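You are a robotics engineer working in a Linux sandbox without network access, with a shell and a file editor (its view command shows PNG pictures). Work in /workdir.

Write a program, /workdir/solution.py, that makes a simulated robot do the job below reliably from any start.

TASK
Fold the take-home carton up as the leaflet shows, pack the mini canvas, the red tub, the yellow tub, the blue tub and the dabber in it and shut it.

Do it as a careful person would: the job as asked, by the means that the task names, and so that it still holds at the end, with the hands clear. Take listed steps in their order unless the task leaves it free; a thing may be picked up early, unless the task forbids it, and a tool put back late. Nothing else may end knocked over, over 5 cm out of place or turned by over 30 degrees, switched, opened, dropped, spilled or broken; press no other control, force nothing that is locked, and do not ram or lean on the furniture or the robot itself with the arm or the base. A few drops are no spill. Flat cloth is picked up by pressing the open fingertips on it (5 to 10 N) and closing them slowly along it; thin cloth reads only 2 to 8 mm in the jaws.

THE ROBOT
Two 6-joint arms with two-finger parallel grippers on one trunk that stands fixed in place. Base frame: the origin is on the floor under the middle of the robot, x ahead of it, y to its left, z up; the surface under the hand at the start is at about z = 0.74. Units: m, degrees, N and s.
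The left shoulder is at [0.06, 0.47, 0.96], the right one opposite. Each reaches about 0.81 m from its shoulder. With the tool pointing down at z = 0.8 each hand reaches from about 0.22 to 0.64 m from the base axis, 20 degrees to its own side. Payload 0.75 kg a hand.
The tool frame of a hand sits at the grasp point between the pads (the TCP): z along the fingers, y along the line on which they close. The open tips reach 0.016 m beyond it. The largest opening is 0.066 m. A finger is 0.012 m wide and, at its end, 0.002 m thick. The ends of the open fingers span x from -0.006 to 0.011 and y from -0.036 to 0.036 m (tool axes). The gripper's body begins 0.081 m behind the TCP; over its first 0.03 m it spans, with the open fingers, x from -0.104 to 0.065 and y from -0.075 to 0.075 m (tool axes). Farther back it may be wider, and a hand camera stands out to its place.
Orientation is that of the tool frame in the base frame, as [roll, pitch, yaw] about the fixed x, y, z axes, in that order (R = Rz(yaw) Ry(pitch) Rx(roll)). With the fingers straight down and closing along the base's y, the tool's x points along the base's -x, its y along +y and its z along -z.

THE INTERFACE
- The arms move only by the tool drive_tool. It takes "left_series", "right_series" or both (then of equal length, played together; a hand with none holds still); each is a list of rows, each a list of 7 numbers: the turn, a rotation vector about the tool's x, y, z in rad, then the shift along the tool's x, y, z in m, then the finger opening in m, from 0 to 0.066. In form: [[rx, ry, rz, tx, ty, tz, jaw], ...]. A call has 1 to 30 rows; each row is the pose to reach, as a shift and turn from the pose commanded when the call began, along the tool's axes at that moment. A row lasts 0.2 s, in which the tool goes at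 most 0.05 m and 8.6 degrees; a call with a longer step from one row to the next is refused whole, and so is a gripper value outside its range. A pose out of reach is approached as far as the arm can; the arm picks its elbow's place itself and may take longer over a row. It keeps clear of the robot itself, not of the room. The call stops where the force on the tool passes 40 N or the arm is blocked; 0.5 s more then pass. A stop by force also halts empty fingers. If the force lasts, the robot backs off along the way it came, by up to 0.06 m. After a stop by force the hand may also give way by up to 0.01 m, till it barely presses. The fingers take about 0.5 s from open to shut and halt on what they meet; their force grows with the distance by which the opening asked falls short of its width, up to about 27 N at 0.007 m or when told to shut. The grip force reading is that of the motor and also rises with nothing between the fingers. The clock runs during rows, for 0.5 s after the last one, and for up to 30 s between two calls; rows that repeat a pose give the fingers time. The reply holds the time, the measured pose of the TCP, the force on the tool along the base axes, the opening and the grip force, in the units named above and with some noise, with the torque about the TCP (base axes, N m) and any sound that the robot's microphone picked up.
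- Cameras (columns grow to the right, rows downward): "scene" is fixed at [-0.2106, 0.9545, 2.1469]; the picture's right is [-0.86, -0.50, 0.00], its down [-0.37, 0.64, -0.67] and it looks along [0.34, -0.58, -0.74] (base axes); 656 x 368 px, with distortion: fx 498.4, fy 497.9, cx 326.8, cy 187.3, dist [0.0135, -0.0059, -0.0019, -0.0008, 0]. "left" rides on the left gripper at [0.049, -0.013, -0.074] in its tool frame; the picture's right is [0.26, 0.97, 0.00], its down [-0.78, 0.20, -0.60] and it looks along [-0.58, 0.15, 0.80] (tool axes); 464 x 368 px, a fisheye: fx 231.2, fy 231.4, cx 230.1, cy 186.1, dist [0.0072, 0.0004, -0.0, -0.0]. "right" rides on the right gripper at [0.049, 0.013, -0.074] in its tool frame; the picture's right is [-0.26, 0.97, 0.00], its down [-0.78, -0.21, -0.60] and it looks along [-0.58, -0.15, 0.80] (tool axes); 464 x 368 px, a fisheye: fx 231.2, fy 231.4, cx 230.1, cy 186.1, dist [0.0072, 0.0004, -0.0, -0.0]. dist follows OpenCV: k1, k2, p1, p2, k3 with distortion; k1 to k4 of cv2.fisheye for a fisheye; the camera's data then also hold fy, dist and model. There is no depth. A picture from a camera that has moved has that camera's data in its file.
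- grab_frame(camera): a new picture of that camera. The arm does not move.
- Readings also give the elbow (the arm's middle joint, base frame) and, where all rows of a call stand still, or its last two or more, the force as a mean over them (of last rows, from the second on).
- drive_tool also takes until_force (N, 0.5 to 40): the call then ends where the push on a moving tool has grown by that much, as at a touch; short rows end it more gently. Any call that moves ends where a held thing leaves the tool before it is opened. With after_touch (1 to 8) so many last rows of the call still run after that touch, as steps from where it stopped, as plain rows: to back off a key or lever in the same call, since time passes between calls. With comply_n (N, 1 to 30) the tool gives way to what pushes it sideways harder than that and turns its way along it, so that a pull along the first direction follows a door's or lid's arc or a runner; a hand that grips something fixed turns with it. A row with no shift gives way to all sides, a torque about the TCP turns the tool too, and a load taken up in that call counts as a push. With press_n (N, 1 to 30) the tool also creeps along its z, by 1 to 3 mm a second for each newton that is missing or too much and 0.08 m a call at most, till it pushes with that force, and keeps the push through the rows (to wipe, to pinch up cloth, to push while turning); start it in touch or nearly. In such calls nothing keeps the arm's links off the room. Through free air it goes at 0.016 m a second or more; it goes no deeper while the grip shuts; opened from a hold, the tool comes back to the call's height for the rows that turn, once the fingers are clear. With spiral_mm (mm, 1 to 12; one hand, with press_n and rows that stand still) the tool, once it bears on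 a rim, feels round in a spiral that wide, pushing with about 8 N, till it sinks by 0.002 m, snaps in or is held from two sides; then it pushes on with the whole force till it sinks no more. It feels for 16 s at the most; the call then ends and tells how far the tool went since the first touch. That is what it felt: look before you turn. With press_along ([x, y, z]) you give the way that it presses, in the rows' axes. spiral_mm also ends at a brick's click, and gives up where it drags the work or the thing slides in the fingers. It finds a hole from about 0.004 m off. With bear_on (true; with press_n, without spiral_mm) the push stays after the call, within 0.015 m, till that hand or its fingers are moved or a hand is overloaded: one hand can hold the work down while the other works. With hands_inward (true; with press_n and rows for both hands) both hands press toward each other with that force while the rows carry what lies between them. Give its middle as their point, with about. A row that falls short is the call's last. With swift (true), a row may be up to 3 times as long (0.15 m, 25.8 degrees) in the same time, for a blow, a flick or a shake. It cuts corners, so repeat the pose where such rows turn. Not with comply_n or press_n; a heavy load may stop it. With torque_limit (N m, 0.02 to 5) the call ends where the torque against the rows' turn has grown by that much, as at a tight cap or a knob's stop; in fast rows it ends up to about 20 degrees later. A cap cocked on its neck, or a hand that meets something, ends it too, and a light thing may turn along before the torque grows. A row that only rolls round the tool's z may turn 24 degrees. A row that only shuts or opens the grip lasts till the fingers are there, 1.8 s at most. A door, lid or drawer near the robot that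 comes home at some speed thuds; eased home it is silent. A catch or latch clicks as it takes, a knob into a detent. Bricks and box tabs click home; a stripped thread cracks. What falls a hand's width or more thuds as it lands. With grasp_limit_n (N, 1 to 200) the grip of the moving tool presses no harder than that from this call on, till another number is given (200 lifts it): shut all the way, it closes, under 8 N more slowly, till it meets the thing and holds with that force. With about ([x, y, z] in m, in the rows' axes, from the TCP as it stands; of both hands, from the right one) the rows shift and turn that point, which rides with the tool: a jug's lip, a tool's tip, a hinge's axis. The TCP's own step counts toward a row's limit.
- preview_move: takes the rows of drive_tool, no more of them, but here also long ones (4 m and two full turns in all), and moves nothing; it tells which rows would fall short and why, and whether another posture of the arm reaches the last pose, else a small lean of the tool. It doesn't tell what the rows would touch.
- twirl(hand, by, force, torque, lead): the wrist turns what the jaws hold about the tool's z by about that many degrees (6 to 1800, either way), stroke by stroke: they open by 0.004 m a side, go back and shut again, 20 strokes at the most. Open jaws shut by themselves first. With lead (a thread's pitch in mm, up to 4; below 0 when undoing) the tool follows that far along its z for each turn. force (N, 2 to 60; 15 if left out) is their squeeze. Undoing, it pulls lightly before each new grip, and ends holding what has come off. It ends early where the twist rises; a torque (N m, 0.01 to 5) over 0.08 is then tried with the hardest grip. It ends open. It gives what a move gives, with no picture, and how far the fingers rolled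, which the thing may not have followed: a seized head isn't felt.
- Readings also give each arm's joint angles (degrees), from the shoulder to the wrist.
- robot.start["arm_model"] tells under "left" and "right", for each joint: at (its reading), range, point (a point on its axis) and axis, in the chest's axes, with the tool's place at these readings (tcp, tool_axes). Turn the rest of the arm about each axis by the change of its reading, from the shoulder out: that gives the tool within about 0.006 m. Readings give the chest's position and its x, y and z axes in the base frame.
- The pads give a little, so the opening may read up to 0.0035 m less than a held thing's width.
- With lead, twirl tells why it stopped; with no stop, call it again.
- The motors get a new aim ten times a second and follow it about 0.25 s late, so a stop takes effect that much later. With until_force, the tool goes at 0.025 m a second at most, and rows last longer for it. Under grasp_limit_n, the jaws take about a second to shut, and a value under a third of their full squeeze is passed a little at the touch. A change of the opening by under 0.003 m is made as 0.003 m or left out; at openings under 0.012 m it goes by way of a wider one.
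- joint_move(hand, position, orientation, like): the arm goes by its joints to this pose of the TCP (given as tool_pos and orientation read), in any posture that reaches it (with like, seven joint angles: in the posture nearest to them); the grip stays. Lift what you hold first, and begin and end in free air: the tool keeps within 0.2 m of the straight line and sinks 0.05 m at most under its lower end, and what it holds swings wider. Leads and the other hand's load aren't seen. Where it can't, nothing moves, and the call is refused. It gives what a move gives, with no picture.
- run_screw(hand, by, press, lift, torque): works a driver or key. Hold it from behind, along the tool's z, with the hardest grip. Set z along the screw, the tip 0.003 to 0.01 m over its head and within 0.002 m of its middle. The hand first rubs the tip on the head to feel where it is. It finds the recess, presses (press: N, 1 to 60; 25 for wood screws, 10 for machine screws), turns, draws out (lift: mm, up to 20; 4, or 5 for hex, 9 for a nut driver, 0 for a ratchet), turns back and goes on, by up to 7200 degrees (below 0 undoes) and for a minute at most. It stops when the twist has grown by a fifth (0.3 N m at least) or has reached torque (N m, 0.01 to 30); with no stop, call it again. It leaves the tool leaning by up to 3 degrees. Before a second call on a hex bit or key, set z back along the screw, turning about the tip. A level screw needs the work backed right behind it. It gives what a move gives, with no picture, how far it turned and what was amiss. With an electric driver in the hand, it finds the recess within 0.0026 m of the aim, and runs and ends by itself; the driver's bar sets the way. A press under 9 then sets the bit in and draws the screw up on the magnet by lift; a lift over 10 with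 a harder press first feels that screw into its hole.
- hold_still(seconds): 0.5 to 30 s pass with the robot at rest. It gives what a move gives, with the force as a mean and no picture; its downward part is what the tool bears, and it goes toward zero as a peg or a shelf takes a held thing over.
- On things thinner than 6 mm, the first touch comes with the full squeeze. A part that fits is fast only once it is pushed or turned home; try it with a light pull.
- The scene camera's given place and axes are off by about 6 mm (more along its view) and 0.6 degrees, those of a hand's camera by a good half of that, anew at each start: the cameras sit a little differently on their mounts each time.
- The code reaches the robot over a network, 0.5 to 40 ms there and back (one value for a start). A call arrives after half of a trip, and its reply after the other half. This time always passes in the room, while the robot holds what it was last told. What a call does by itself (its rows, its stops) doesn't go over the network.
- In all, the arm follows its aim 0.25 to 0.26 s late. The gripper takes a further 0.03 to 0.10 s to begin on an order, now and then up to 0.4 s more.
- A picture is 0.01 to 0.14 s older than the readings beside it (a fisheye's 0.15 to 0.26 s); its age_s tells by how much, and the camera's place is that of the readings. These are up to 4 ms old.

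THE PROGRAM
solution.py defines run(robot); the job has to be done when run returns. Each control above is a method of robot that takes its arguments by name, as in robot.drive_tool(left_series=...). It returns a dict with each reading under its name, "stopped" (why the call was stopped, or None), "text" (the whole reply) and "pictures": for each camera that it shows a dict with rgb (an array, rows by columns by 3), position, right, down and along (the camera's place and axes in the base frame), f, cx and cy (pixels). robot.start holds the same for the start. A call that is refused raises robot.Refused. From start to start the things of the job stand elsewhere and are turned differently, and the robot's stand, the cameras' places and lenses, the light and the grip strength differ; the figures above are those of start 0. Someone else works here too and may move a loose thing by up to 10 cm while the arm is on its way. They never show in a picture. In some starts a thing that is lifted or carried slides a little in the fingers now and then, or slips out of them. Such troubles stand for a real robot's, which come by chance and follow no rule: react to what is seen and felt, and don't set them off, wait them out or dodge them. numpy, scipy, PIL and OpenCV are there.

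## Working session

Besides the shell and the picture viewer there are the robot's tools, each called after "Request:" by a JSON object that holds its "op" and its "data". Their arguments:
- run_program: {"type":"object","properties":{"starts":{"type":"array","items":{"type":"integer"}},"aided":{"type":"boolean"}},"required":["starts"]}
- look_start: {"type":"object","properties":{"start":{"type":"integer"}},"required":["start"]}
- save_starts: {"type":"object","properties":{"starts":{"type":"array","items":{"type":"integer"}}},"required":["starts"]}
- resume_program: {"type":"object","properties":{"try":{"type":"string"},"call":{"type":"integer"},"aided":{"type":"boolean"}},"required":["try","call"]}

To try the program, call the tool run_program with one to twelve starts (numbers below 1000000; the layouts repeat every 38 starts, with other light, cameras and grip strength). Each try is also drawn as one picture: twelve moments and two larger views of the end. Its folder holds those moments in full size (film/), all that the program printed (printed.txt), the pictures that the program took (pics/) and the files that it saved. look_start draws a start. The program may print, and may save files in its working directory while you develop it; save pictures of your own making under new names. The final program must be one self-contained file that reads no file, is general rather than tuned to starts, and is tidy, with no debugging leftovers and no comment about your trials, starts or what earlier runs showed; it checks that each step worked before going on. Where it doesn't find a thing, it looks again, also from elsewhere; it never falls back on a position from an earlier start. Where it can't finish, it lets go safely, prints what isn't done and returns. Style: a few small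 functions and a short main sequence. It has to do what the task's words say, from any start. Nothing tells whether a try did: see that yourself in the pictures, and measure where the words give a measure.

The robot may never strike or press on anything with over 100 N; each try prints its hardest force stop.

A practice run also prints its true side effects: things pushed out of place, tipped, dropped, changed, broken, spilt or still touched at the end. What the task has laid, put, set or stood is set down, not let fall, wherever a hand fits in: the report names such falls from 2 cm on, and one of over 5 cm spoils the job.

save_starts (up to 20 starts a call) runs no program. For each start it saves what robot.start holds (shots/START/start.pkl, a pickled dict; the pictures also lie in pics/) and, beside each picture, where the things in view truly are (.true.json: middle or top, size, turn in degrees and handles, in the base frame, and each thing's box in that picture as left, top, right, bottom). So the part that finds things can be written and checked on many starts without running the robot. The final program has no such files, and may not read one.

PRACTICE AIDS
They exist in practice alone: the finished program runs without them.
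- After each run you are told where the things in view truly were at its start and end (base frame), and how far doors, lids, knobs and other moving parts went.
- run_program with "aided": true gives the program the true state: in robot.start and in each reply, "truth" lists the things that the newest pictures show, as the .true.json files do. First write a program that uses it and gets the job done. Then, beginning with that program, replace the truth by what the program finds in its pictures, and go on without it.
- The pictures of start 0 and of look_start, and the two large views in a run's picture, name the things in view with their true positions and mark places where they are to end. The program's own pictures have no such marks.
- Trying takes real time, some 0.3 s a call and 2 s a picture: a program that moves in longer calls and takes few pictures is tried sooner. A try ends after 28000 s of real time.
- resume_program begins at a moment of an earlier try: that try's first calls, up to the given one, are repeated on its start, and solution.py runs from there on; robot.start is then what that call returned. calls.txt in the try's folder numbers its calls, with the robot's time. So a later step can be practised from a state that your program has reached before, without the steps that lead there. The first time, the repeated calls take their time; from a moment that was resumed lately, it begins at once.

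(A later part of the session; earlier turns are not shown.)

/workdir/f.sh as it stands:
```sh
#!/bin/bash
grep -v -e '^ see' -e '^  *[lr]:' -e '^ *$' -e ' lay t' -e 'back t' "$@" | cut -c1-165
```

```bash
cd /workdir && for s in 8 18 15 11; do echo "=== $s"; ./f.sh runs/028_start$s/log.txt; done
```

```text
=== 8
 stance sideL left along 190 lean -15 tilt 0 side -1 score 13.9
 stance sideL right along -70 lean 15 tilt 0 side 1 score 14.0
#6 pressed t=5.8 | l [2 195  6] e[3 -0 3] F[-15 18 25] gap 0.0/24 | | [0.376, -0.053, 0.741] -5.0 0
#6 pressed t=5.8 | r [9 -95  4] e[10 -19 -0] F[2 -4 24] gap 0.0/24 | | [0.376, -0.053, 0.741] -5.0 0
#8 slid t=6.9 | l [2 195  5] e[4 1 2] F[-12 21 22] gap 0.0/24 | | [0.388, -0.074, 0.742] -1.0 0
#8 slid t=6.9 | r [8 -95  4] e[5 -19 -0] F[4 3 12] gap 0.0/24 | | [0.388, -0.074, 0.742] -1.0 0
   !! 9 stopped in row 1 (right hand): the force on the tool passed its limit at 40 N  (hand on the other arm); 
#10 slid t=8.1 | l [0 198  7] e[0 0 0] F[-0 0 0] gap 0.0/24 | | [0.388, -0.074, 0.742] -2.0 0
#10 slid t=8.1 | r [11 -95  5] e[0 0 0] F[-1 -1 1] gap 0.0/0 | | [0.388, -0.074, 0.742] -2.0 0
#12 slid t=9.3 | l [-3 198 54] e[3 5 1] F[-3 8 -3] gap 0.0/24 | | [0.388, -0.073, 0.742] -2.0 0
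== mark 12 lid
 stance sideR left along -20 lean -42 tilt 0 side 1 score 13.1
 stance sideR right along -60 lean 8 tilt -7 side -1 score 9.7
 stance sideR left along -20 lean -42 tilt 0 side 1 score 11.1
  holds 11.5 reads [-6. 10. 22.]
SCOOP sideR lean 8 yaw 6 N9 firm 4.9 F6 g3.5 6.5 0.1 -> 0.1 [0.388, -0.08] -3.0
SCOOP sideR lean 8 yaw 0 N9 firm 7.5 F10 g5.7 7.6 0.1 -> 7.3 [0.386, -0.083] -5.0
SCOOP sideR lean 8 yaw 6 N3 firm 7.5 F9 g7.5 6.1 7.2 -> 20.3 [0.383, -0.086] -7.0
== mark 52 sideR
 stance sideR left along 40 lean -30 tilt 0 side 1 score 13.9
 stance sideR right along -60 lean 30 tilt -20 side 1 score 8.8
 stance sideR left along 20 lean -42 tilt 0 side 1 score 13.2
  holds 11.0 reads [-8. 11. 23.]
#66 laid t=67.1 | r [62 -55 72] e[-6 -0 -1] F[-0 1 -5] gap 45.0/0 | sideR=68 | [0.385, -0.088, 0.741] -8.0 0
== mark 67 sideR
 stance sideL left along 20 lean 30 tilt -15 side -1 score 10.4
 stance sideL right along -60 lean 0 tilt -7 side 1 score 1.3
 stance sideL left along -20 lean 42 tilt -15 side 1 score 3.4
  holds 14.0 reads [-6.  7. 24.]
   !! 75 right hand out of reach: row 2 (row 2: the arm would meet the robot's body; short by 0.011 m and 0.0 degrees)
SCOOP sideL lean 0 yaw 0 N9 firm 4.9 F8 g2.1 0.0 0.0 -> 1.0 [0.386, -0.094] -7.0
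SCOOP sideL lean 0 yaw 6 N9 firm 7.5 F12 g5.7 2.1 0.7 -> 21.2 [0.389, -0.096] -5.0
== mark 96 sideL
 stance sideL left along 40 lean 30 tilt 0 side 1 score 14.0
 stance sideL right along -60 lean -8 tilt 0 side -1 score 1.7
 stance sideL left along 40 lean 30 tilt 0 side 1 score 12.1
  holds 9.9 reads [-8. 12. 22.]
#110 laid t=118.2 | r [-79 -58 92] e[-5 -4 21] F[5 6 -2] gap 45.0/0 | sideL=68 | [0.393, -0.098, 0.741] -4.0 0
== mark 111 sideL
 stance sideL left along 37.31999999999998 lean 30 tilt 0 side 1 score 14.0
 stance sideL right along -93.3 lean 8 tilt 0 side -1 score 2.5
 stance sideL left along 57.31999999999998 lean 30 tilt 0 side 1 score 13.0
  holds 10.1 reads [-5.  7. 22.]
#122 fearL t=131.1 | r [-89 -122  47] e[8 8 13] F[-3 -7 4] gap 46.7/0 | hold 26 | sideL=81 fearL=60 | [0.394, -0.099, 0.741] -4.0 0
#124 fearL t=132.9 | r [-96 -54 37] e[-5 15 2] F[-3 -7 3] gap 31.5/0 | hold 21 | sideL=67 fearL=153 | [0.395, -0.101, 0.741] -4.0 0
#126 pinch t=134.7 | r [-106 -62  38] e[-6 2 12] F[3 3 1] gap 11.0/14 | hold 20 | fearL=172 | [0.395, -0.101, 0.741] -4.0 0
#129 eared t=136.3 | r [-120 -120  94] e[-9 -1 20] F[3 5 -4] gap 51.2/0 | | [0.395, -0.101, 0.741] -4.0 0
== mark 130 fearL
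 stance sideR left along 37.31999999999998 lean -30 tilt 15 side -1 score 12.9
 stance sideR right along -93.3 lean 8 tilt -15 side 1 score 13.5
 stance sideR left along 37.31999999999998 lean -30 tilt 15 side -1 score 12.9
  holds 12.0 reads [-7.  9. 25.]
#141 fearR t=149.1 | r [93 -117  40] e[-5 6 12] F[7 1 -4] gap 45.0/0 | hold 24 | sideR=76 fearR=65 | [0.398, -0.104, 0.741] -4.0 0
#143 fearR t=150.9 | r [84 -50 38] e[-4 17 6] F[-9 -9 2] gap 36.2/0 | hold 25 | fearR=146 | [0.398, -0.105, 0.741] -4.0 0
#145 pinch t=151.9 | r [87 -54 44] e[-12  2 19] F[-8 -5 1] gap 21.5/1 | hold 25 | sideR=84 fearR=158 | [0.398, -0.105, 0.741] -4.0 0
#148 eared t=153.5 | r [102 -113  90] e[-9 -1 21] F[1 0 -4] gap 50.8/0 | | [0.397, -0.105, 0.741] -4.0 0
== mark 149 fearR
 stance sideL right along -37.31999999999998 lean 0 tilt 0 side -1 score 14.7
 stance sideL left along 93.3 lean 8 tilt -8 side 1 score 2.9
 stance sideL right along -37.31999999999998 lean 0 tilt 15 side -1 score 13.3
  holds 14.0 reads [-0. -1. 10.]
#160 bearL t=167.9 | l [-98 121 37] e[3 -3 5] F[-5 9 2] gap 44.5/0 | hold 9 | sideL=77 bearL=56 | [0.397, -0.104, 0.741] -4.0 0
#162 bearL t=169.7 | l [-102  53  41] e[-11 -15  6] F[-5 10 1] gap 35.5/0 | hold 13 | sideL=63 bearL=152 | [0.397, -0.104, 0.741] -4.0 0
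#164 pinch t=170.7 | l [-102  58  27] e[-1 2 1] F[-5 9 3] gap 20.0/0 | hold 12 | sideL=61 bearL=164 | [0.397, -0.103, 0.741] -4.0 0
#167 eared t=172.4 | l [-117 117  73] e[-3 1 2] F[5 -8 -3] gap 50.3/0 | | [0.397, -0.103, 0.741] -4.0 0
== mark 168 bearL
 stance sideR right along -37.31999999999998 lean 0 tilt 0 side 1 score 14.9
 stance sideR left along 93.3 lean 8 tilt -15 side -1 score -10.6
 stance sideR right along -57.31999999999998 lean 15 tilt 0 side 1 score 12.5
  holds 14.0 reads [-2. -1.  9.]
   !! 174 left hand out of reach: row 4 (row 4: joint 2 at its end (1 is at the shoulder); short by 0.005 m and 1.0 degrees)
#179 bearR t=185.7 | l [-11 120 64] e[-110  -9  35] F[-10 10 -1] gap 47.0/0 | hold 11 | | [0.396, -0.104, 0.741] -4.0 0
#181 bearR t=187.1 | l [-12 103 49] e[-103  30  19] F[-8 9 2] gap 43.0/0 | hold 11 | | [0.396, -0.104, 0.741] -4.0 0
#183 pinch t=189.0 | l [-11 102 46] e[-112  36  21] F[6 -7 -0] gap 11.2/0 | hold 10 | | [0.396, -0.104, 0.741] -4.0 0
#186 eared t=190.6 | l [-5 162 94] e[-116  43  26] F[-1 -0 -4] gap 51.5/0 | | [0.396, -0.104, 0.741] -4.0 0
Traceback (most recent call last):
  File "solution.py", line 500, in run
    try: main(g)
         ~~~~^^^
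  File "solution.py", line 759, in main
    if A(n)<60: fold_ear(g,n,hand); need(n,70)
                                    ~~~~^^^^^^
  File "solution.py", line 747, in need
    g.aid(); assert A(n)>lo,(n,A(n)); mark(g,n)
                    ^^^^^^^
AssertionError: ('bearR', np.float64(-1.2))
== mark 187 end
=== 18
 stance sideL left along 190 lean -15 tilt 0 side -1 score 14.0
 stance sideL right along -70 lean 15 tilt 0 side 1 score 13.9
#6 pressed t=5.7 | l [-0 206 -1] e[1 10 -6] F[4 -5 16] gap 0.0/25 | | [0.378, -0.072, 0.742] 6.0 0
#6 pressed t=5.7 | r [3 -81  7] e[4 -6 3] F[-10 -16 22] gap 0.0/26 | | [0.378, -0.072, 0.742] 6.0 0
#8 slid t=7.0 | l [3 205 -2] e[-2 15 -6] F[-16 21 20] gap 0.0/25 | | [0.39, -0.069, 0.742] 2.0 0
#8 slid t=7.0 | r [-3 -83  4] e[1 -2 1] F[-9 -13 19] gap 0.0/25 | | [0.39, -0.069, 0.742] 2.0 0
#10 slid t=7.8 | l [4 205 -2] e[4 13 -6] F[0 7 6] gap 0.0/25 | | [0.396, -0.071, 0.742] 2.0 0
#10 slid t=7.8 | r [1 -81  6] e[10 -2 3] F[0 -9 19] gap 0.0/26 | | [0.396, -0.071, 0.742] 2.0 0
#12 slid t=9.1 | l [2 204 46] e[2 10 -8] F[-1 7 -8] gap 0.0/25 | | [0.396, -0.073, 0.742] 2.0 0
== mark 12 lid
 stance sideR left along -20 lean -42 tilt 0 side 1 score 12.9
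 stance sideR right along -60 lean 16 tilt -7 side -1 score 6.4
 stance sideR left along -20 lean -42 tilt 0 side 1 score 10.9
  holds 10.2 reads [-6. 13. 22.]
SCOOP sideR lean 16 yaw 0 N3 firm 7.5 F10 g5.7 7.6 0.1 -> 0.2 [0.399, -0.08] 1.0
SCOOP sideR lean 16 yaw 0 N9 firm 7.5 F11 g2.8 0.0 0.1 -> 0.2 [0.39, -0.079] -1.0
SCOOP sideR lean 16 yaw 0 N3 firm 7.5 F11 g6.5 0.0 0.1 -> 0.1 [0.382, -0.078] -3.0
SCOOP sideR lean 16 yaw 6 N3 firm 7.5 F10 g6.6 0.2 0.1 -> 0.1 [0.377, -0.076] -5.0
SCOOP sideR lean 16 yaw 6 N3 firm 4.9 F7 g6.8 0.1 0.1 -> 0.2 [0.376, -0.077] -5.0
SCOOP sideR lean 16 yaw 0 N9 firm 4.9 F7 g5.0 0.1 0.2 -> 0.2 [0.372, -0.077] -6.0
SCOOP sideR lean 16 yaw 0 N3 firm 7.5 F11 g7.4 0.0 0.1 -> 0.1 [0.367, -0.075] -8.0
SCOOP sideR lean 16 yaw 6 N3 firm 7.5 F11 g7.6 0.0 0.0 -> 0.1 [0.359, -0.071] -11.0
Traceback (most recent call last):
  File "solution.py", line 500, in run
    try: main(g)
         ~~~~^^^
  File "solution.py", line 754, in main
    if A(n)<13: scoop(g,n,hand,[-20,-40,-60,0],115); need(n,10)
                                                     ~~~~^^^^^^
  File "solution.py", line 747, in need
    g.aid(); assert A(n)>lo,(n,A(n)); mark(g,n)
                    ^^^^^^^
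AssertionError: ('sideR', np.float64(0.0))
== mark 99 end
=== 15
 stance sideL left along 190 lean -15 tilt 0 side -1 score 13.9
 stance sideL right along -70 lean 15 tilt 0 side 1 score 13.9
#6 pressed t=5.4 | l [5 208  5] e[6 12 1] F[-5 9 24] gap 0.0/20 | | [0.418, -0.075, 0.742] 2.0 0
#6 pressed t=5.4 | r [3 -84  4] e[4 -9 -0] F[-9 -16 21] gap 0.0/19 | | [0.418, -0.075, 0.742] 2.0 0
#8 slid t=6.7 | l [7 208  5] e[19 12 1] F[9 -3 7] gap 0.0/19 | | [0.408, -0.075, 0.741] 2.0 0
#8 slid t=6.7 | r [-11 -82  4] e[11 -8 0] F[9 1 6] gap 0.0/19 | | [0.408, -0.075, 0.741] 2.0 0
#10 slid t=7.4 | l [5 208  5] e[11 13 1] F[13 1 8] gap 0.0/20 | | [0.402, -0.074, 0.741] 2.0 0
#10 slid t=7.4 | r [-9 -82  6] e[6 -7 2] F[6 -4 7] gap 0.0/19 | | [0.402, -0.074, 0.741] 2.0 0
#12 slid t=8.5 | l [2 203 49] e[6 10 -6] F[1 5 -7] gap 0.0/20 | | [0.4, -0.073, 0.742] 2.0 0
== mark 12 lid
 stance sideR left along -20 lean -42 tilt 0 side 1 score 12.4
 stance sideR right along -60 lean 16 tilt -7 side -1 score 5.6
 stance sideR left along -20 lean -42 tilt 0 side 1 score 10.4
  holds 8.0 reads [-7. 10. 20.]
SCOOP sideR lean 16 yaw 0 N9 firm 7.5 F11 g5.6 0.3 -0.1 -> 0.2 [0.397, -0.076] 1.0
SCOOP sideR lean 16 yaw 0 N3 firm 7.5 F10 g6.6 0.0 0.0 -> 0.0 [0.392, -0.076] -1.0
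SCOOP sideR lean 16 yaw 0 N3 firm 7.5 F11 g5.6 0.0 -0.1 -> 0.3 [0.384, -0.074] -2.0
SCOOP sideR lean 16 yaw 6 N3 firm 4.9 F7 g4.7 0.1 0.2 -> 0.2 [0.38, -0.074] -3.0
SCOOP sideR lean 16 yaw 0 N3 firm 4.9 F7 g5.8 0.1 0.0 -> 0.3 [0.376, -0.074] -5.0
SCOOP sideR lean 16 yaw 6 N3 firm 4.9 F7 g5.3 0.1 0.2 -> 0.1 [0.375, -0.075] -5.0
SCOOP sideR lean 16 yaw 6 N9 firm 4.9 F8 g4.6 0.0 0.1 -> 0.1 [0.373, -0.075] -6.0
SCOOP sideR lean 16 yaw 0 N3 firm 4.9 F6 g5.2 0.0 -0.1 -> 0.2 [0.371, -0.075] -6.0
Traceback (most recent call last):
  File "solution.py", line 500, in run
    try: main(g)
         ~~~~^^^
  File "solution.py", line 754, in main
    if A(n)<13: scoop(g,n,hand,[-20,-40,-60,0],115); need(n,10)
                                                     ~~~~^^^^^^
  File "solution.py", line 747, in need
    g.aid(); assert A(n)>lo,(n,A(n)); mark(g,n)
                    ^^^^^^^
AssertionError: ('sideR', np.float64(0.0))
== mark 97 end
=== 11
 stance sideL left along 190 lean 15 tilt 0 side -1 score 13.7
 stance sideL right along -70 lean 15 tilt 0 side 1 score 13.9
#6 pressed t=5.5 | l [-5 190  4] e[-3 4 1] F[-3 4 20] gap 0.0/26 | | [0.391, -0.121, 0.741] 0.0 0
#6 pressed t=5.5 | r [-4 -77  4] e[-3 -2 0] F[-3 -2 20] gap 0.0/26 | | [0.391, -0.121, 0.741] 0.0 0
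#8 slid t=7.1 | l [-5 196  5] e[-7 -6 1] F[5 -9 5] gap 0.0/26 | | [0.397, -0.091, 0.741] 3.0 0
#8 slid t=7.1 | r [-6 -74  4] e[6 -15  1] F[-7 -13 20] gap 0.0/26 | | [0.397, -0.091, 0.741] 3.0 0
#10 slid t=8.0 | l [-6 196  5] e[-1 3 1] F[0 -6 8] gap 0.0/26 | | [0.4, -0.082, 0.741] 2.0 0
#10 slid t=8.0 | r [-6 -73  4] e[7 -5 0] F[-3 -13 21] gap 0.0/25 | | [0.4, -0.082, 0.741] 2.0 0
#12 slid t=9.2 | l [-6 194 52] e[-1 2 -2] F[-2 1 -4] gap 0.0/26 | | [0.4, -0.081, 0.742] 2.0 0
== mark 12 lid
 stance sideR left along 0 lean -42 tilt 0 side 1 score 12.3
 stance sideR right along -60 lean 16 tilt -7 side -1 score 6.6
 stance sideR left along -20 lean -30 tilt 15 side 1 score 10.1
  holds 7.2 reads [-8. 14. 21.]
SCOOP sideR lean 16 yaw 0 N9 firm 7.5 F10 g3.9 0.3 -0.0 -> 0.1 [0.4, -0.088] 1.0
SCOOP sideR lean 16 yaw 0 N9 firm 7.5 F11 g5.4 5.2 0.0 -> 0.4 [0.39, -0.084] -1.0
SCOOP sideR lean 16 yaw 6 N9 firm 7.5 F12 g4.3 6.5 0.4 -> 0.0 [0.379, -0.082] -5.0
SCOOP sideR lean 16 yaw 0 N9 firm 7.5 F12 g5.8 0.0 0.0 -> 0.2 [0.369, -0.077] -7.0
SCOOP sideR lean 16 yaw 0 N3 firm 4.9 F7 g4.8 0.0 0.1 -> 0.1 [0.364, -0.077] -9.0
SCOOP sideR lean 16 yaw 0 N9 firm 7.5 F12 g7.8 0.1 0.0 -> 0.1 [0.356, -0.074] -12.0
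SCOOP sideR lean 16 yaw 6 N3 firm 7.5 F13 g6.5 0.0 -0.0 -> 0.0 [0.345, -0.065] -16.0
SCOOP sideR lean 16 yaw 6 N3 firm 4.9 F7 g4.3 0.1 -0.0 -> 1.2 [0.343, -0.064] -16.0
Traceback (most recent call last):
  File "solution.py", line 500, in run
    try: main(g)
         ~~~~^^^
  File "solution.py", line 754, in main
    if A(n)<13: scoop(g,n,hand,[-20,-40,-60,0],115); need(n,10)
                                                     ~~~~^^^^^^
  File "solution.py", line 747, in need
    g.aid(); assert A(n)>lo,(n,A(n)); mark(g,n)
                    ^^^^^^^
AssertionError: ('sideR', np.float64(0.9))
== mark 100 end
```

```bash
cd /workdir && ls runs | tr '\n' ' '; echo; cat dev/g4.py; for d in runs/027_*; do echo == $d; grep SCOOP $d/log.txt | cut -c1-150 | head -14; done
```

```text
002_start0 003_start0 004_start15 005_start15 006_start15 007_start15 008_start15 009_start15 010_start15 011_start15 012_start15 013_start15 014_start3 014_start41 014_start79 015_start3 015_start41 016_start3 017_start3 018_start3 019_start11 019_start15 019_start19 020_start15 021_start15 022_start15 023_start11 023_start15 023_start18 023_start19 024_start11 024_start15 024_start18 024_start49 024_start8 025_start10 025_start11 025_start18 025_start8 026_start10 026_start11 026_start18 026_start8 027_start11 027_start15 027_start8 028_start11 028_start15 028_start18 028_start8 
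def rock_row(st, x, z, lean, yaw, tilt, gap, inward=0., down=0., swing=0., way=1):
    R = rot(Z, -way*swing) @ rot(X, way*lean) @ rot(Z, way*yaw) @ rot(Y, -tilt) @ aim(-Z, st.side * X)
    c = np.array([[t, st.side*gap/2000, .016] for t in (-.0012, .0086)]) @ R.T
    P, Q = c[np.argsort(-way*c[:, 1])]
    t = np.array([x/1000-P[0], -P[1], z/1000-min(P[2], Q[2])])
    return st.frame @ pose(R, t), gap/1000, st.frame[:3, :3] @ np.array([-inward, 0, -down])
def main(g):
    k=round(g.robot.start['left_tool_pos'][0]*1e4)%8; g.swing(PARK); print('k',k)
    rng=np.random.default_rng(k)
    V=[('C',F,t,0) for F in (7,9,12) for t in (-3,-11)]
    def trial(hd,name,along):
        h=other(hd.hand); a=g.arm[h]; length=SPAN[name.rstrip('LR')]
        kind,F,tilt,yaw=OPT.get('V') or V[rng.integers(len(V))]; gap=62 if tilt>-12 else 45
        best=None; panels=g.belief.frames()
        for side,way in itertools.product((1,-1),(1,-1)):
            st=Stance(g,h,name,along,0,tilt,side).locate()
            Ts=[rock_row(st,length,-2.8,l,yaw,tilt,gap,swing=w,way=way)[0] for l,w in ((0,0),(30,0),(30,25))][:3 if kind=='A' else 1]
            sc=min(min(15,comfort(h,T),room(T,panels,hd.poses())/2) for T in Ts)-abs(solve(h,Ts[0])[0]-a.q).max()/100
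            if best is None or sc>best[0]: best=sc,st,way
        sc,st,way=best
        def at(angle,inward=0.,down=0.,back=0.,lift=0.,lean=0.,swing=0.):
            x,z=rim(length,angle); return rock_row(st,x+back,z+lift,lean,yaw,tilt,gap,inward,down,swing,way)
        l0=-4 if kind=='A' else 0
        st.approach(at(0,back=5,lift=5,lean=l0),10); st.look('low')
        if g.truth[name]['now']>12: return True
        a0=max(0,g.truth[name]['now'])
        st.enter(at(0,back=4,lift=4,lean=l0)); out=f'{name} from {a0} {kind} F{F} tilt{tilt} yaw{yaw} sc{sc:.0f}:'
        def step(tag,rows):
            nonlocal out
            hd.work(rows); g.snap(h,tag); out+=f" {tag} {g.truth[name]['now']:.1f}/g{a.grip:.1f}"
            if SIM: g.state(tag,h)
        hd.work([at(0,0,1,3,lean=l0),at(0,0,2,-1,lean=l0),at(0,F+2,2,lean=l0),at(0,F+2,2,lean=l0)]); step('touch',[at(0,F,4,lean=l0)]*2)
        if kind=='A':
            step('rock',[at(0,F,4,lean=l) for l in (3,10,17,24,30)])
            step('swing',[at(0,F,3,lean=30,swing=w*(yaw+14)) for w in (.25,.5,.75,1)])
            step('up',[at(t,F,lean=30,swing=yaw+14,lift=-3) for t in (7,10,14,18,24,30,36,42)])
            last=dict(lean=30,swing=yaw+14)
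        else:
            step('up',[at(t,F) for t in (2,4,6,8)]); step('up',[at(t,F) for t in (10,12,14,17)]);  step('up',[at(t,F) for t in (22,28,35,42)]); last={}
        hd.work([at(30,0,0,3,**last),at(20,0,0,12,3,**last)]); g.snap(h,'end'); t=g.truth['carton']
        print('RESULT',out,'rest',g.truth[name]['now'],t['centre'][:2],t['yaw']); return g.truth[name]['now']>12
    hd=Holder(g,'right','wingL',86,[195])
    for name,along in (('flap',0),('wingR',215),('wingL',215))[:OPT.get('n',9)]:
        for _ in range(4):
            if trial(hd,name,along): break
    hd.lift()
    if OPT.get('n',9)<4: return
    hd=Holder(g,'left','sideL',91,[0])
    for name,along in (('sideR',-75),('sideL',-60)):
        for _ in range(4):
            if trial(hd,name,along): break
    hd.lift()
== runs/027_start11
== runs/027_start15
== runs/027_start8
```

View /workdir/runs/028_start8/film.png

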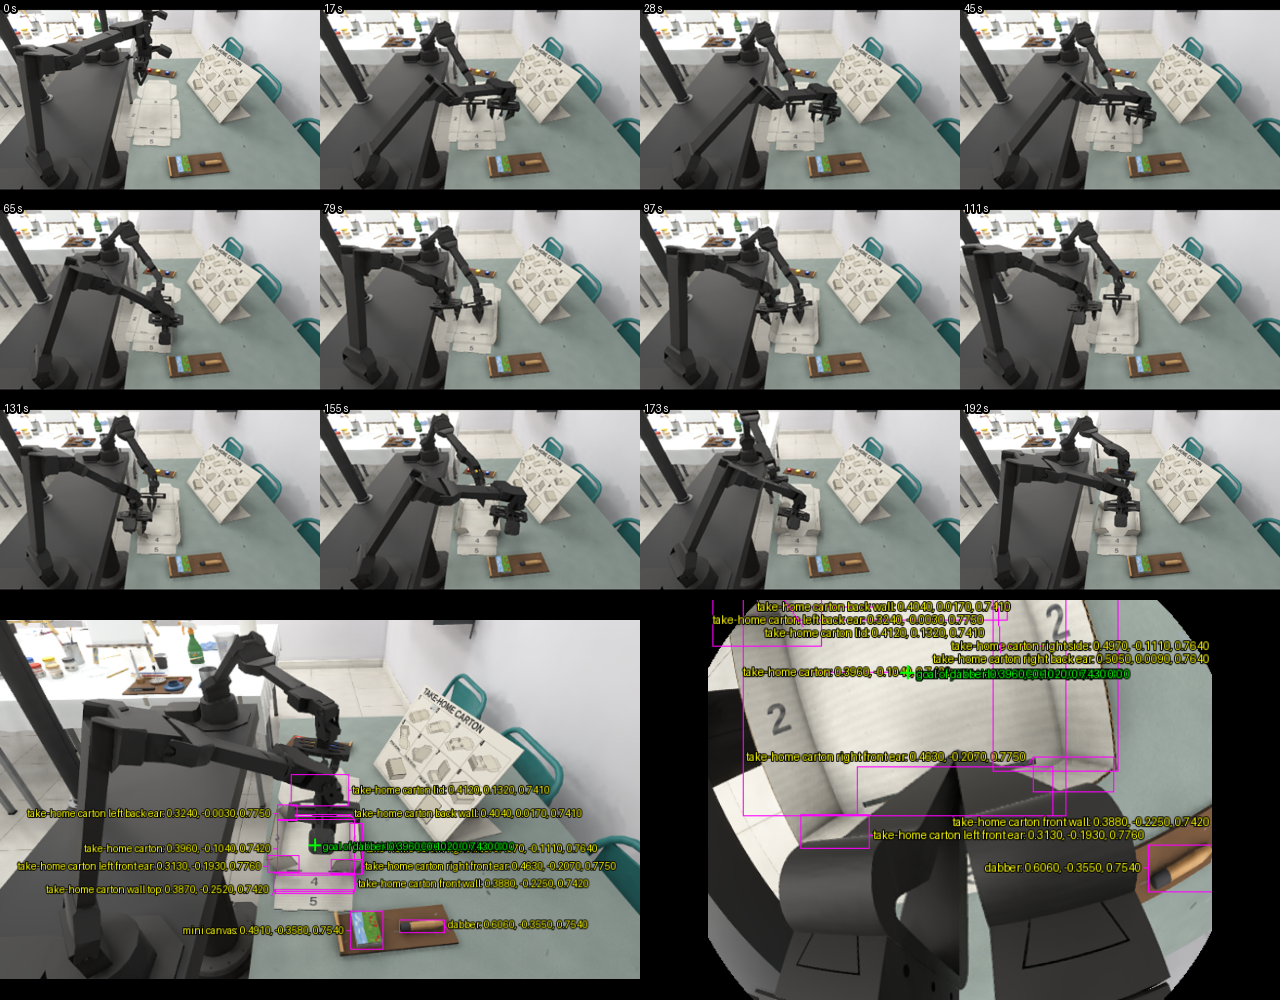

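```bash
cd /workdir && for d in runs/027_* runs/026_*; do echo == $d; grep RESULT $d/log.txt | cut -c8-150 | head -13; done
```

```text
== runs/027_start11
flap from 0 C F12 tilt-3 yaw0 sc15: touch 0.5/g6.0 up 0.0/g0.0 up 0.0/g0.1 up 0.0/g0.1 rest 0.0 [0.392, -0.121] 0.0
flap from 0 C F12 tilt-11 yaw0 sc15: touch -0.0/g5.9 up 7.7/g6.0 up 0.1/g0.0 up 0.1/g0.1 rest 0.1 [0.39, -0.122] 0.0
flap from 0.1 C F12 tilt-11 yaw0 sc15: touch -0.0/g7.6 up 4.9/g8.4 up 0.0/g0.2 up 0.0/g0.1 rest 0.0 [0.39, -0.123] 0.0
flap from 0 C F9 tilt-11 yaw0 sc15: touch -0.0/g5.2 up 6.1/g5.4 up 15.0/g5.6 up 6.0/g0.1 rest 6.0 [0.389, -0.123] 0.0
wingR from 0.1 C F12 tilt-11 yaw0 sc-1: touch 8.3/g8.0 up 0.1/g0.1 up 0.1/g0.0 up 0.1/g0.1 rest 0.1 [0.395, -0.124] 1.0
wingR from 0.1 C F12 tilt-11 yaw0 sc2: touch 0.0/g8.3 up 11.5/g7.5 up 12.8/g7.9 up 0.1/g0.1 rest 0.1 [0.403, -0.125] 3.0
wingR from 0.1 C F12 tilt-11 yaw0 sc2: touch 0.0/g7.3 up 4.0/g8.8 up 13.3/g9.4 up 44.9/g5.0 rest 18.0 [0.406, -0.122] 5.0
wingL from 0.2 C F7 tilt-3 yaw0 sc4: touch 0.2/g0.2 up 0.2/g0.1 up 0.2/g0.0 up 0.2/g0.1 rest 0.2 [0.374, -0.098] 9.0
wingL from 0.2 C F9 tilt-3 yaw0 sc2: touch 0.2/g0.1 up 0.2/g0.1 up 0.2/g0.0 up 0.2/g0.0 rest 0.2 [0.376, -0.102] 8.0
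wingL from 0.2 C F9 tilt-11 yaw0 sc-5: touch 0.2/g0.0 up 0.2/g0.1 up 0.2/g0.1 up 0.2/g0.2 rest 0.2 [0.363, -0.093] 10.0
wingL from 0.2 C F7 tilt-11 yaw0 sc-3: touch 0.2/g0.0 up 0.2/g0.1 up 0.2/g0.1 up 0.2/g0.2 rest 0.2 [0.386, -0.106] 8.0
sideR from 0 C F9 tilt-3 yaw0 sc14: touch -0.0/g0.8 up -0.0/g0.0 up -0.0/g0.1 up -0.0/g0.1 rest -0.0 [0.397, -0.124] 2.0
sideR from 0 C F9 tilt-11 yaw0 sc10: touch -0.1/g0.1 up -0.1/g0.1 up -0.1/g0.0 up -0.1/g0.1 rest -0.1 [0.386, -0.118] 1.0
== runs/027_start15
flap from 0 C F12 tilt-11 yaw0 sc15: touch 0.0/g4.9 up 8.5/g5.2 up 16.5/g4.4 up 7.9/g0.1 rest 7.9 [0.416, -0.076] 2.0
flap from 7.9 C F9 tilt-11 yaw0 sc15: touch 7.7/g4.8 up 17.3/g4.3 up 27.7/g3.3 up 60.1/g1.6 rest 27.0 [0.415, -0.076] 2.0
wingR from 0.1 C F12 tilt-3 yaw0 sc13: touch 0.0/g8.8 up 2.3/g9.1 up 9.1/g9.1 up 38.3/g6.3 rest 14.1 [0.418, -0.075] 4.0
wingL from 0.1 C F12 tilt-11 yaw0 sc8: touch 0.0/g8.3 up 2.7/g8.1 up 9.4/g7.6 up 45.7/g7.3 rest 21.9 [0.415, -0.076] 4.0
sideR from 0 C F9 tilt-11 yaw0 sc-2: touch 0.0/g2.6 up 0.3/g0.0 up 0.3/g0.0 up 0.3/g0.0 rest 0.3 [0.414, -0.08] 2.0
sideR from 0.3 C F12 tilt-3 yaw0 sc9: touch 0.0/g5.2 up 6.0/g5.3 up 0.1/g0.1 up 0.1/g0.1 rest 0.1 [0.407, -0.077] -1.0
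sideR from 0.1 C F12 tilt-11 yaw0 sc2: touch -0.0/g4.7 up 6.9/g6.0 up 0.4/g0.1 up 0.4/g0.0 rest 0.4 [0.402, -0.073] -4.0
sideR from 0.4 C F7 tilt-11 yaw0 sc7: touch -0.0/g1.6 up 0.1/g0.1 up 0.1/g0.2 up 0.1/g0.1 rest 0.1 [0.4, -0.072] -4.0
sideL from 0 C F7 tilt-3 yaw0 sc13: touch -0.0/g6.4 up 10.9/g4.8 up 19.5/g5.2 up 52.5/g3.6 rest 22.7 [0.401, -0.074] -3.0
== runs/027_start8
flap from 0 C F12 tilt-11 yaw0 sc15: touch 0.3/g5.3 up 8.9/g5.7 up 0.0/g0.1 up 0.0/g0.0 rest 0.0 [0.374, -0.053] -5.0
flap from 0 C F7 tilt-11 yaw0 sc15: touch -0.0/g3.4 up 8.2/g3.7 up 16.1/g4.0 up 3.9/g0.1 rest 3.9 [0.374, -0.053] -5.0
flap from 3.9 C F7 tilt-3 yaw0 sc15: touch 3.7/g4.1 up 10.6/g3.5 up 21.9/g3.6 up 54.4/g2.0 rest 23.8 [0.374, -0.053] -5.0
wingR from 0.1 C F7 tilt-11 yaw0 sc11: touch 0.1/g5.4 up 5.6/g6.1 up 11.4/g7.7 up 9.8/g0.0 rest 9.8 [0.376, -0.051] -4.0
wingR from 9.8 C F9 tilt-3 yaw0 sc12: touch 9.8/g6.6 up 16.4/g5.6 up 27.8/g6.8 up 54.7/g4.0 rest 24.5 [0.377, -0.051] -4.0
wingL from 0.1 C F12 tilt-3 yaw0 sc13: touch -0.0/g9.4 up 2.3/g8.7 up 11.0/g7.5 up 50.9/g7.0 rest 25.8 [0.377, -0.051] -4.0
sideR from 0 C F9 tilt-3 yaw0 sc14: touch 0.0/g3.4 up 0.5/g5.6 up 8.8/g6.6 up 0.0/g0.0 rest 0.0 [0.383, -0.06] -5.0
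sideR from 0 C F7 tilt-3 yaw0 sc15: touch 0.0/g3.9 up 5.0/g6.2 up 10.6/g5.5 up 0.0/g0.0 rest 0.0 [0.381, -0.062] -7.0
sideR from 0 C F9 tilt-3 yaw0 sc15: touch 0.1/g6.2 up 5.3/g6.1 up 9.0/g5.9 up 6.3/g0.0 rest 6.3 [0.38, -0.062] -9.0
sideR from 6.3 C F9 tilt-11 yaw0 sc14: touch 7.1/g5.3 up 11.9/g5.8 up 22.2/g6.0 up 48.6/g4.1 rest 21.1 [0.379, -0.063] -10.0
sideL from 0 C F12 tilt-3 yaw0 sc6: touch 0.4/g6.9 up 7.7/g7.7 up 17.1/g7.7 up 73.3/g3.2 rest 37.4 [0.379, -0.063] -9.0
== runs/026_start10
F6 tilt-18 lean25 N3 at [37.6 -0.7 -4.3] Fz5 grip4.6: [4.4 4.2 g4.8] [10.8 0.3 g0.0]
F2.5 tilt-18 lean0 N3 at [38.7 -4.5 -4.7] Fz3 grip1.4: [6.1 5.4 g2.8] [11.9 0.1 g0.3] [12.0 0.1 g0.1] [16.4 0.1 g0.1] [20.2 0.1 g0.0]
F6 tilt-35 lean0 N12 at [38.   1.1 -4. ] Fz14 grip0.1: [4.7 3.9 g5.0] [12.9 -0.0 g0.2]
F2.5 tilt-35 lean25 N3 at [38.1  2.9 -2.5] Fz14 grip1.7: [6.1 0.2 g0.1] [8.8 0.2 g0.1] [9.2 0.2 g0.1] [13.0 0.2 g0.1] [17.0 0.2 g0.1]
F2.5 tilt-35 lean25 N12 at [38.5  2.3 -3.2] Fz30 grip0.1: [3.6 2.9 g2.6] [10.4 0.5 g0.0] [10.6 0.5 g0.1] [14.5 0.5 g0.1] [17.8 0.5 g0.0]
F2.5 tilt-4 lean25 N3 at [37.7  0.5 -3.9] Fz5 grip3.0: [8.3 0.9 g0.1] [10.4 0.9 g0.1] [10.6 0.9 g0.0] [13.4 0.9 g0.0] [17.3 0.9 g0.1]
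F6 tilt-35 lean25 N3 at [27.3  2.  -1.1] Fz7 grip0.2: [7.7 -0.0 g0.1]
F2.5 tilt-18 lean25 N3 at [38.   2.5 -3.3] Fz8 grip2.5: [3.9 3.6 g3.6] [7.2 4.3 g2.4] [7.4 4.3 g2.8] [11.0 4.6 g2.8] [14.3 5.1 g2.7]
== runs/026_start11
F2.5 tilt-4 lean0 N3 at [37.8  5.2 -3.6] Fz3 grip2.2: [5.2 0.0 g0.1] [11.3 0.0 g0.1] [11.4 0.0 g0.0] [13.0 0.0 g0.1] [16.7 0.0 g0.1]
F6 tilt-18 lean0 N3 at [36.2 -2.7 -4.1] Fz7 grip4.3: [4.1 3.6 g3.0] [7.7 7.1 g3.5] [7.8 7.3 g3.1] [15.0 0.0 g0.1]
F6 tilt-35 lean0 N3 at [36.1 -4.5 -2.8] Fz10 grip4.1: [4.7 1.7 g4.2] [12.9 0.3 g0.0]
F2.5 tilt-35 lean0 N12 at [37.1 -3.9 -3.8] Fz22 grip0.1: [5.8 0.2 g0.1] [9.6 0.2 g0.1] [9.8 0.2 g0.1] [13.8 0.2 g0.0]
F2.5 tilt-35 lean25 N12 at [37.7  1.  -2.9] Fz27 grip0.0: [1.5 0.9 g1.6] [7.4 0.7 g0.1] [8.3 0.7 g0.0] [10.9 0.7 g0.1] [14.8 0.7 g0.1]
F2.5 tilt-18 lean25 N12 at [38.3 -0.2 -3.5] Fz23 grip0.0: [1.5 1.5 g0.8] [6.5 0.6 g0.0] [7.6 0.6 g0.1] [10.9 0.6 g0.1] [14.7 0.6 g0.1]
F2.5 tilt-35 lean0 N3 at [37.  -5.7 -3.6] Fz12 grip0.4: [5.4 0.5 g0.1] [10.4 0.5 g0.1] [10.5 0.5 g0.0] [14.7 0.5 g0.0]
F6 tilt-4 lean0 N12 at [38.6  2.  -5.8] Fz16 grip4.3: [6.0 5.5 g4.5] [8.6 7.6 g3.6] [9.1 7.6 g3.5] [12.0 8.5 g3.7] [21.3 0.2 g0.1]
== runs/026_start18
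F6 tilt-18 lean25 N3 at [37.2 -2.  -3.6] Fz10 grip3.6: [4.1 4.2 g4.6] [10.2 -0.0 g0.0] [11.4 -0.0 g0.0]
F6 tilt-35 lean25 N12 at [37.1 -1.8 -2.8] Fz27 grip0.2: [4.7 3.6 g4.2] [11.4 0.3 g0.0]
F2.5 tilt-35 lean25 N12 at [37.9 -2.9 -3. ] Fz26 grip0.1: [6.6 0.7 g0.1] [11.4 0.7 g0.0] [11.5 0.7 g0.1] [13.7 0.7 g0.0] [17.2 0.7 g0.1]
F2.5 tilt-4 lean25 N12 at [38.  -3.4 -5.2] Fz19 grip2.7: [4.1 3.8 g2.5] [9.8 0.1 g0.1] [10.3 0.1 g0.1] [12.5 0.1 g0.1] [17.4 0.1 g0.0]
F2.5 tilt-35 lean0 N12 at [38.   2.5 -3.9] Fz17 grip0.0: [10.1 0.0 g0.1]
F2.5 tilt-18 lean25 N3 at [38.5  0.6 -3.4] Fz10 grip2.8: [3.2 3.1 g2.5] [9.6 0.1 g0.0] [10.1 0.1 g0.1] [13.6 0.1 g0.1] [16.8 0.1 g0.1]
F2.5 tilt-18 lean25 N12 at [37.8  0.8 -3.4] Fz24 grip0.6: [5.3 5.2 g2.9] [11.8 0.1 g0.0] [12.0 0.1 g0.0] [14.3 0.1 g0.0] [17.6 0.1 g0.0]
F6 tilt-18 lean0 N12 at [38.3 -2.9 -4.8] Fz18 grip2.8: [6.9 6.7 g4.6] [8.5 8.2 g4.0] [8.7 8.3 g4.3] [16.9 0.1 g0.0]
== runs/026_start8
F6 tilt-35 lean25 N3 at [38.   1.4 -2.5] Fz15 grip1.5: [0.2 0.0 g3.4] [8.8 0.2 g0.1]
F6 tilt-35 lean0 N3 at [37.4 -4.1 -2.6] Fz7 grip2.7: [4.8 4.8 g4.9] [7.3 7.1 g4.6] [9.8 0.0 g0.1]
F6 tilt-18 lean25 N12 at [39.   0.7 -3. ] Fz29 grip0.8: [1.9 1.8 g3.6] [5.1 4.8 g4.4] [5.3 5.0 g4.4] [7.4 7.1 g4.1] [11.8 8.8 g4.1]
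F6 tilt-4 lean25 N3 at [38.1 -2.  -4.7] Fz9 grip3.7: [2.0 2.2 g3.8] [6.4 6.1 g3.5] [6.6 6.3 g3.6] [9.0 7.3 g2.7] [12.5 8.2 g3.9]
F6 tilt-18 lean0 N3 at [37.6 -1.8 -3.5] Fz12 grip5.2: [3.7 3.6 g3.9] [7.2 7.0 g4.7] [7.4 7.2 g4.9] [9.9 7.6 g4.2] [13.9 7.9 g4.1]
F2.5 tilt-18 lean25 N12 at [43.1 -0.1 -3.6] Fz28 grip0.1: [2.5 1.8 g1.7] [8.7 0.8 g0.0] [8.9 0.8 g0.0] [11.1 0.8 g0.1] [15.0 0.8 g0.1]
F2.5 tilt-18 lean25 N3 at [38.2  2.  -2.8] Fz13 grip0.6: [1.5 2.6 g2.1] [5.3 5.7 g1.9] [5.6 5.7 g2.1] [7.9 6.0 g2.0] [13.4 -0.0 g0.1]
F6 tilt-35 lean25 N12 at [37.4  2.3 -2.3] Fz30 grip0.0: [0.5 0.1 g3.0] [4.8 4.3 g3.3] [4.9 4.3 g3.3] [11.0 0.2 g0.0]
```

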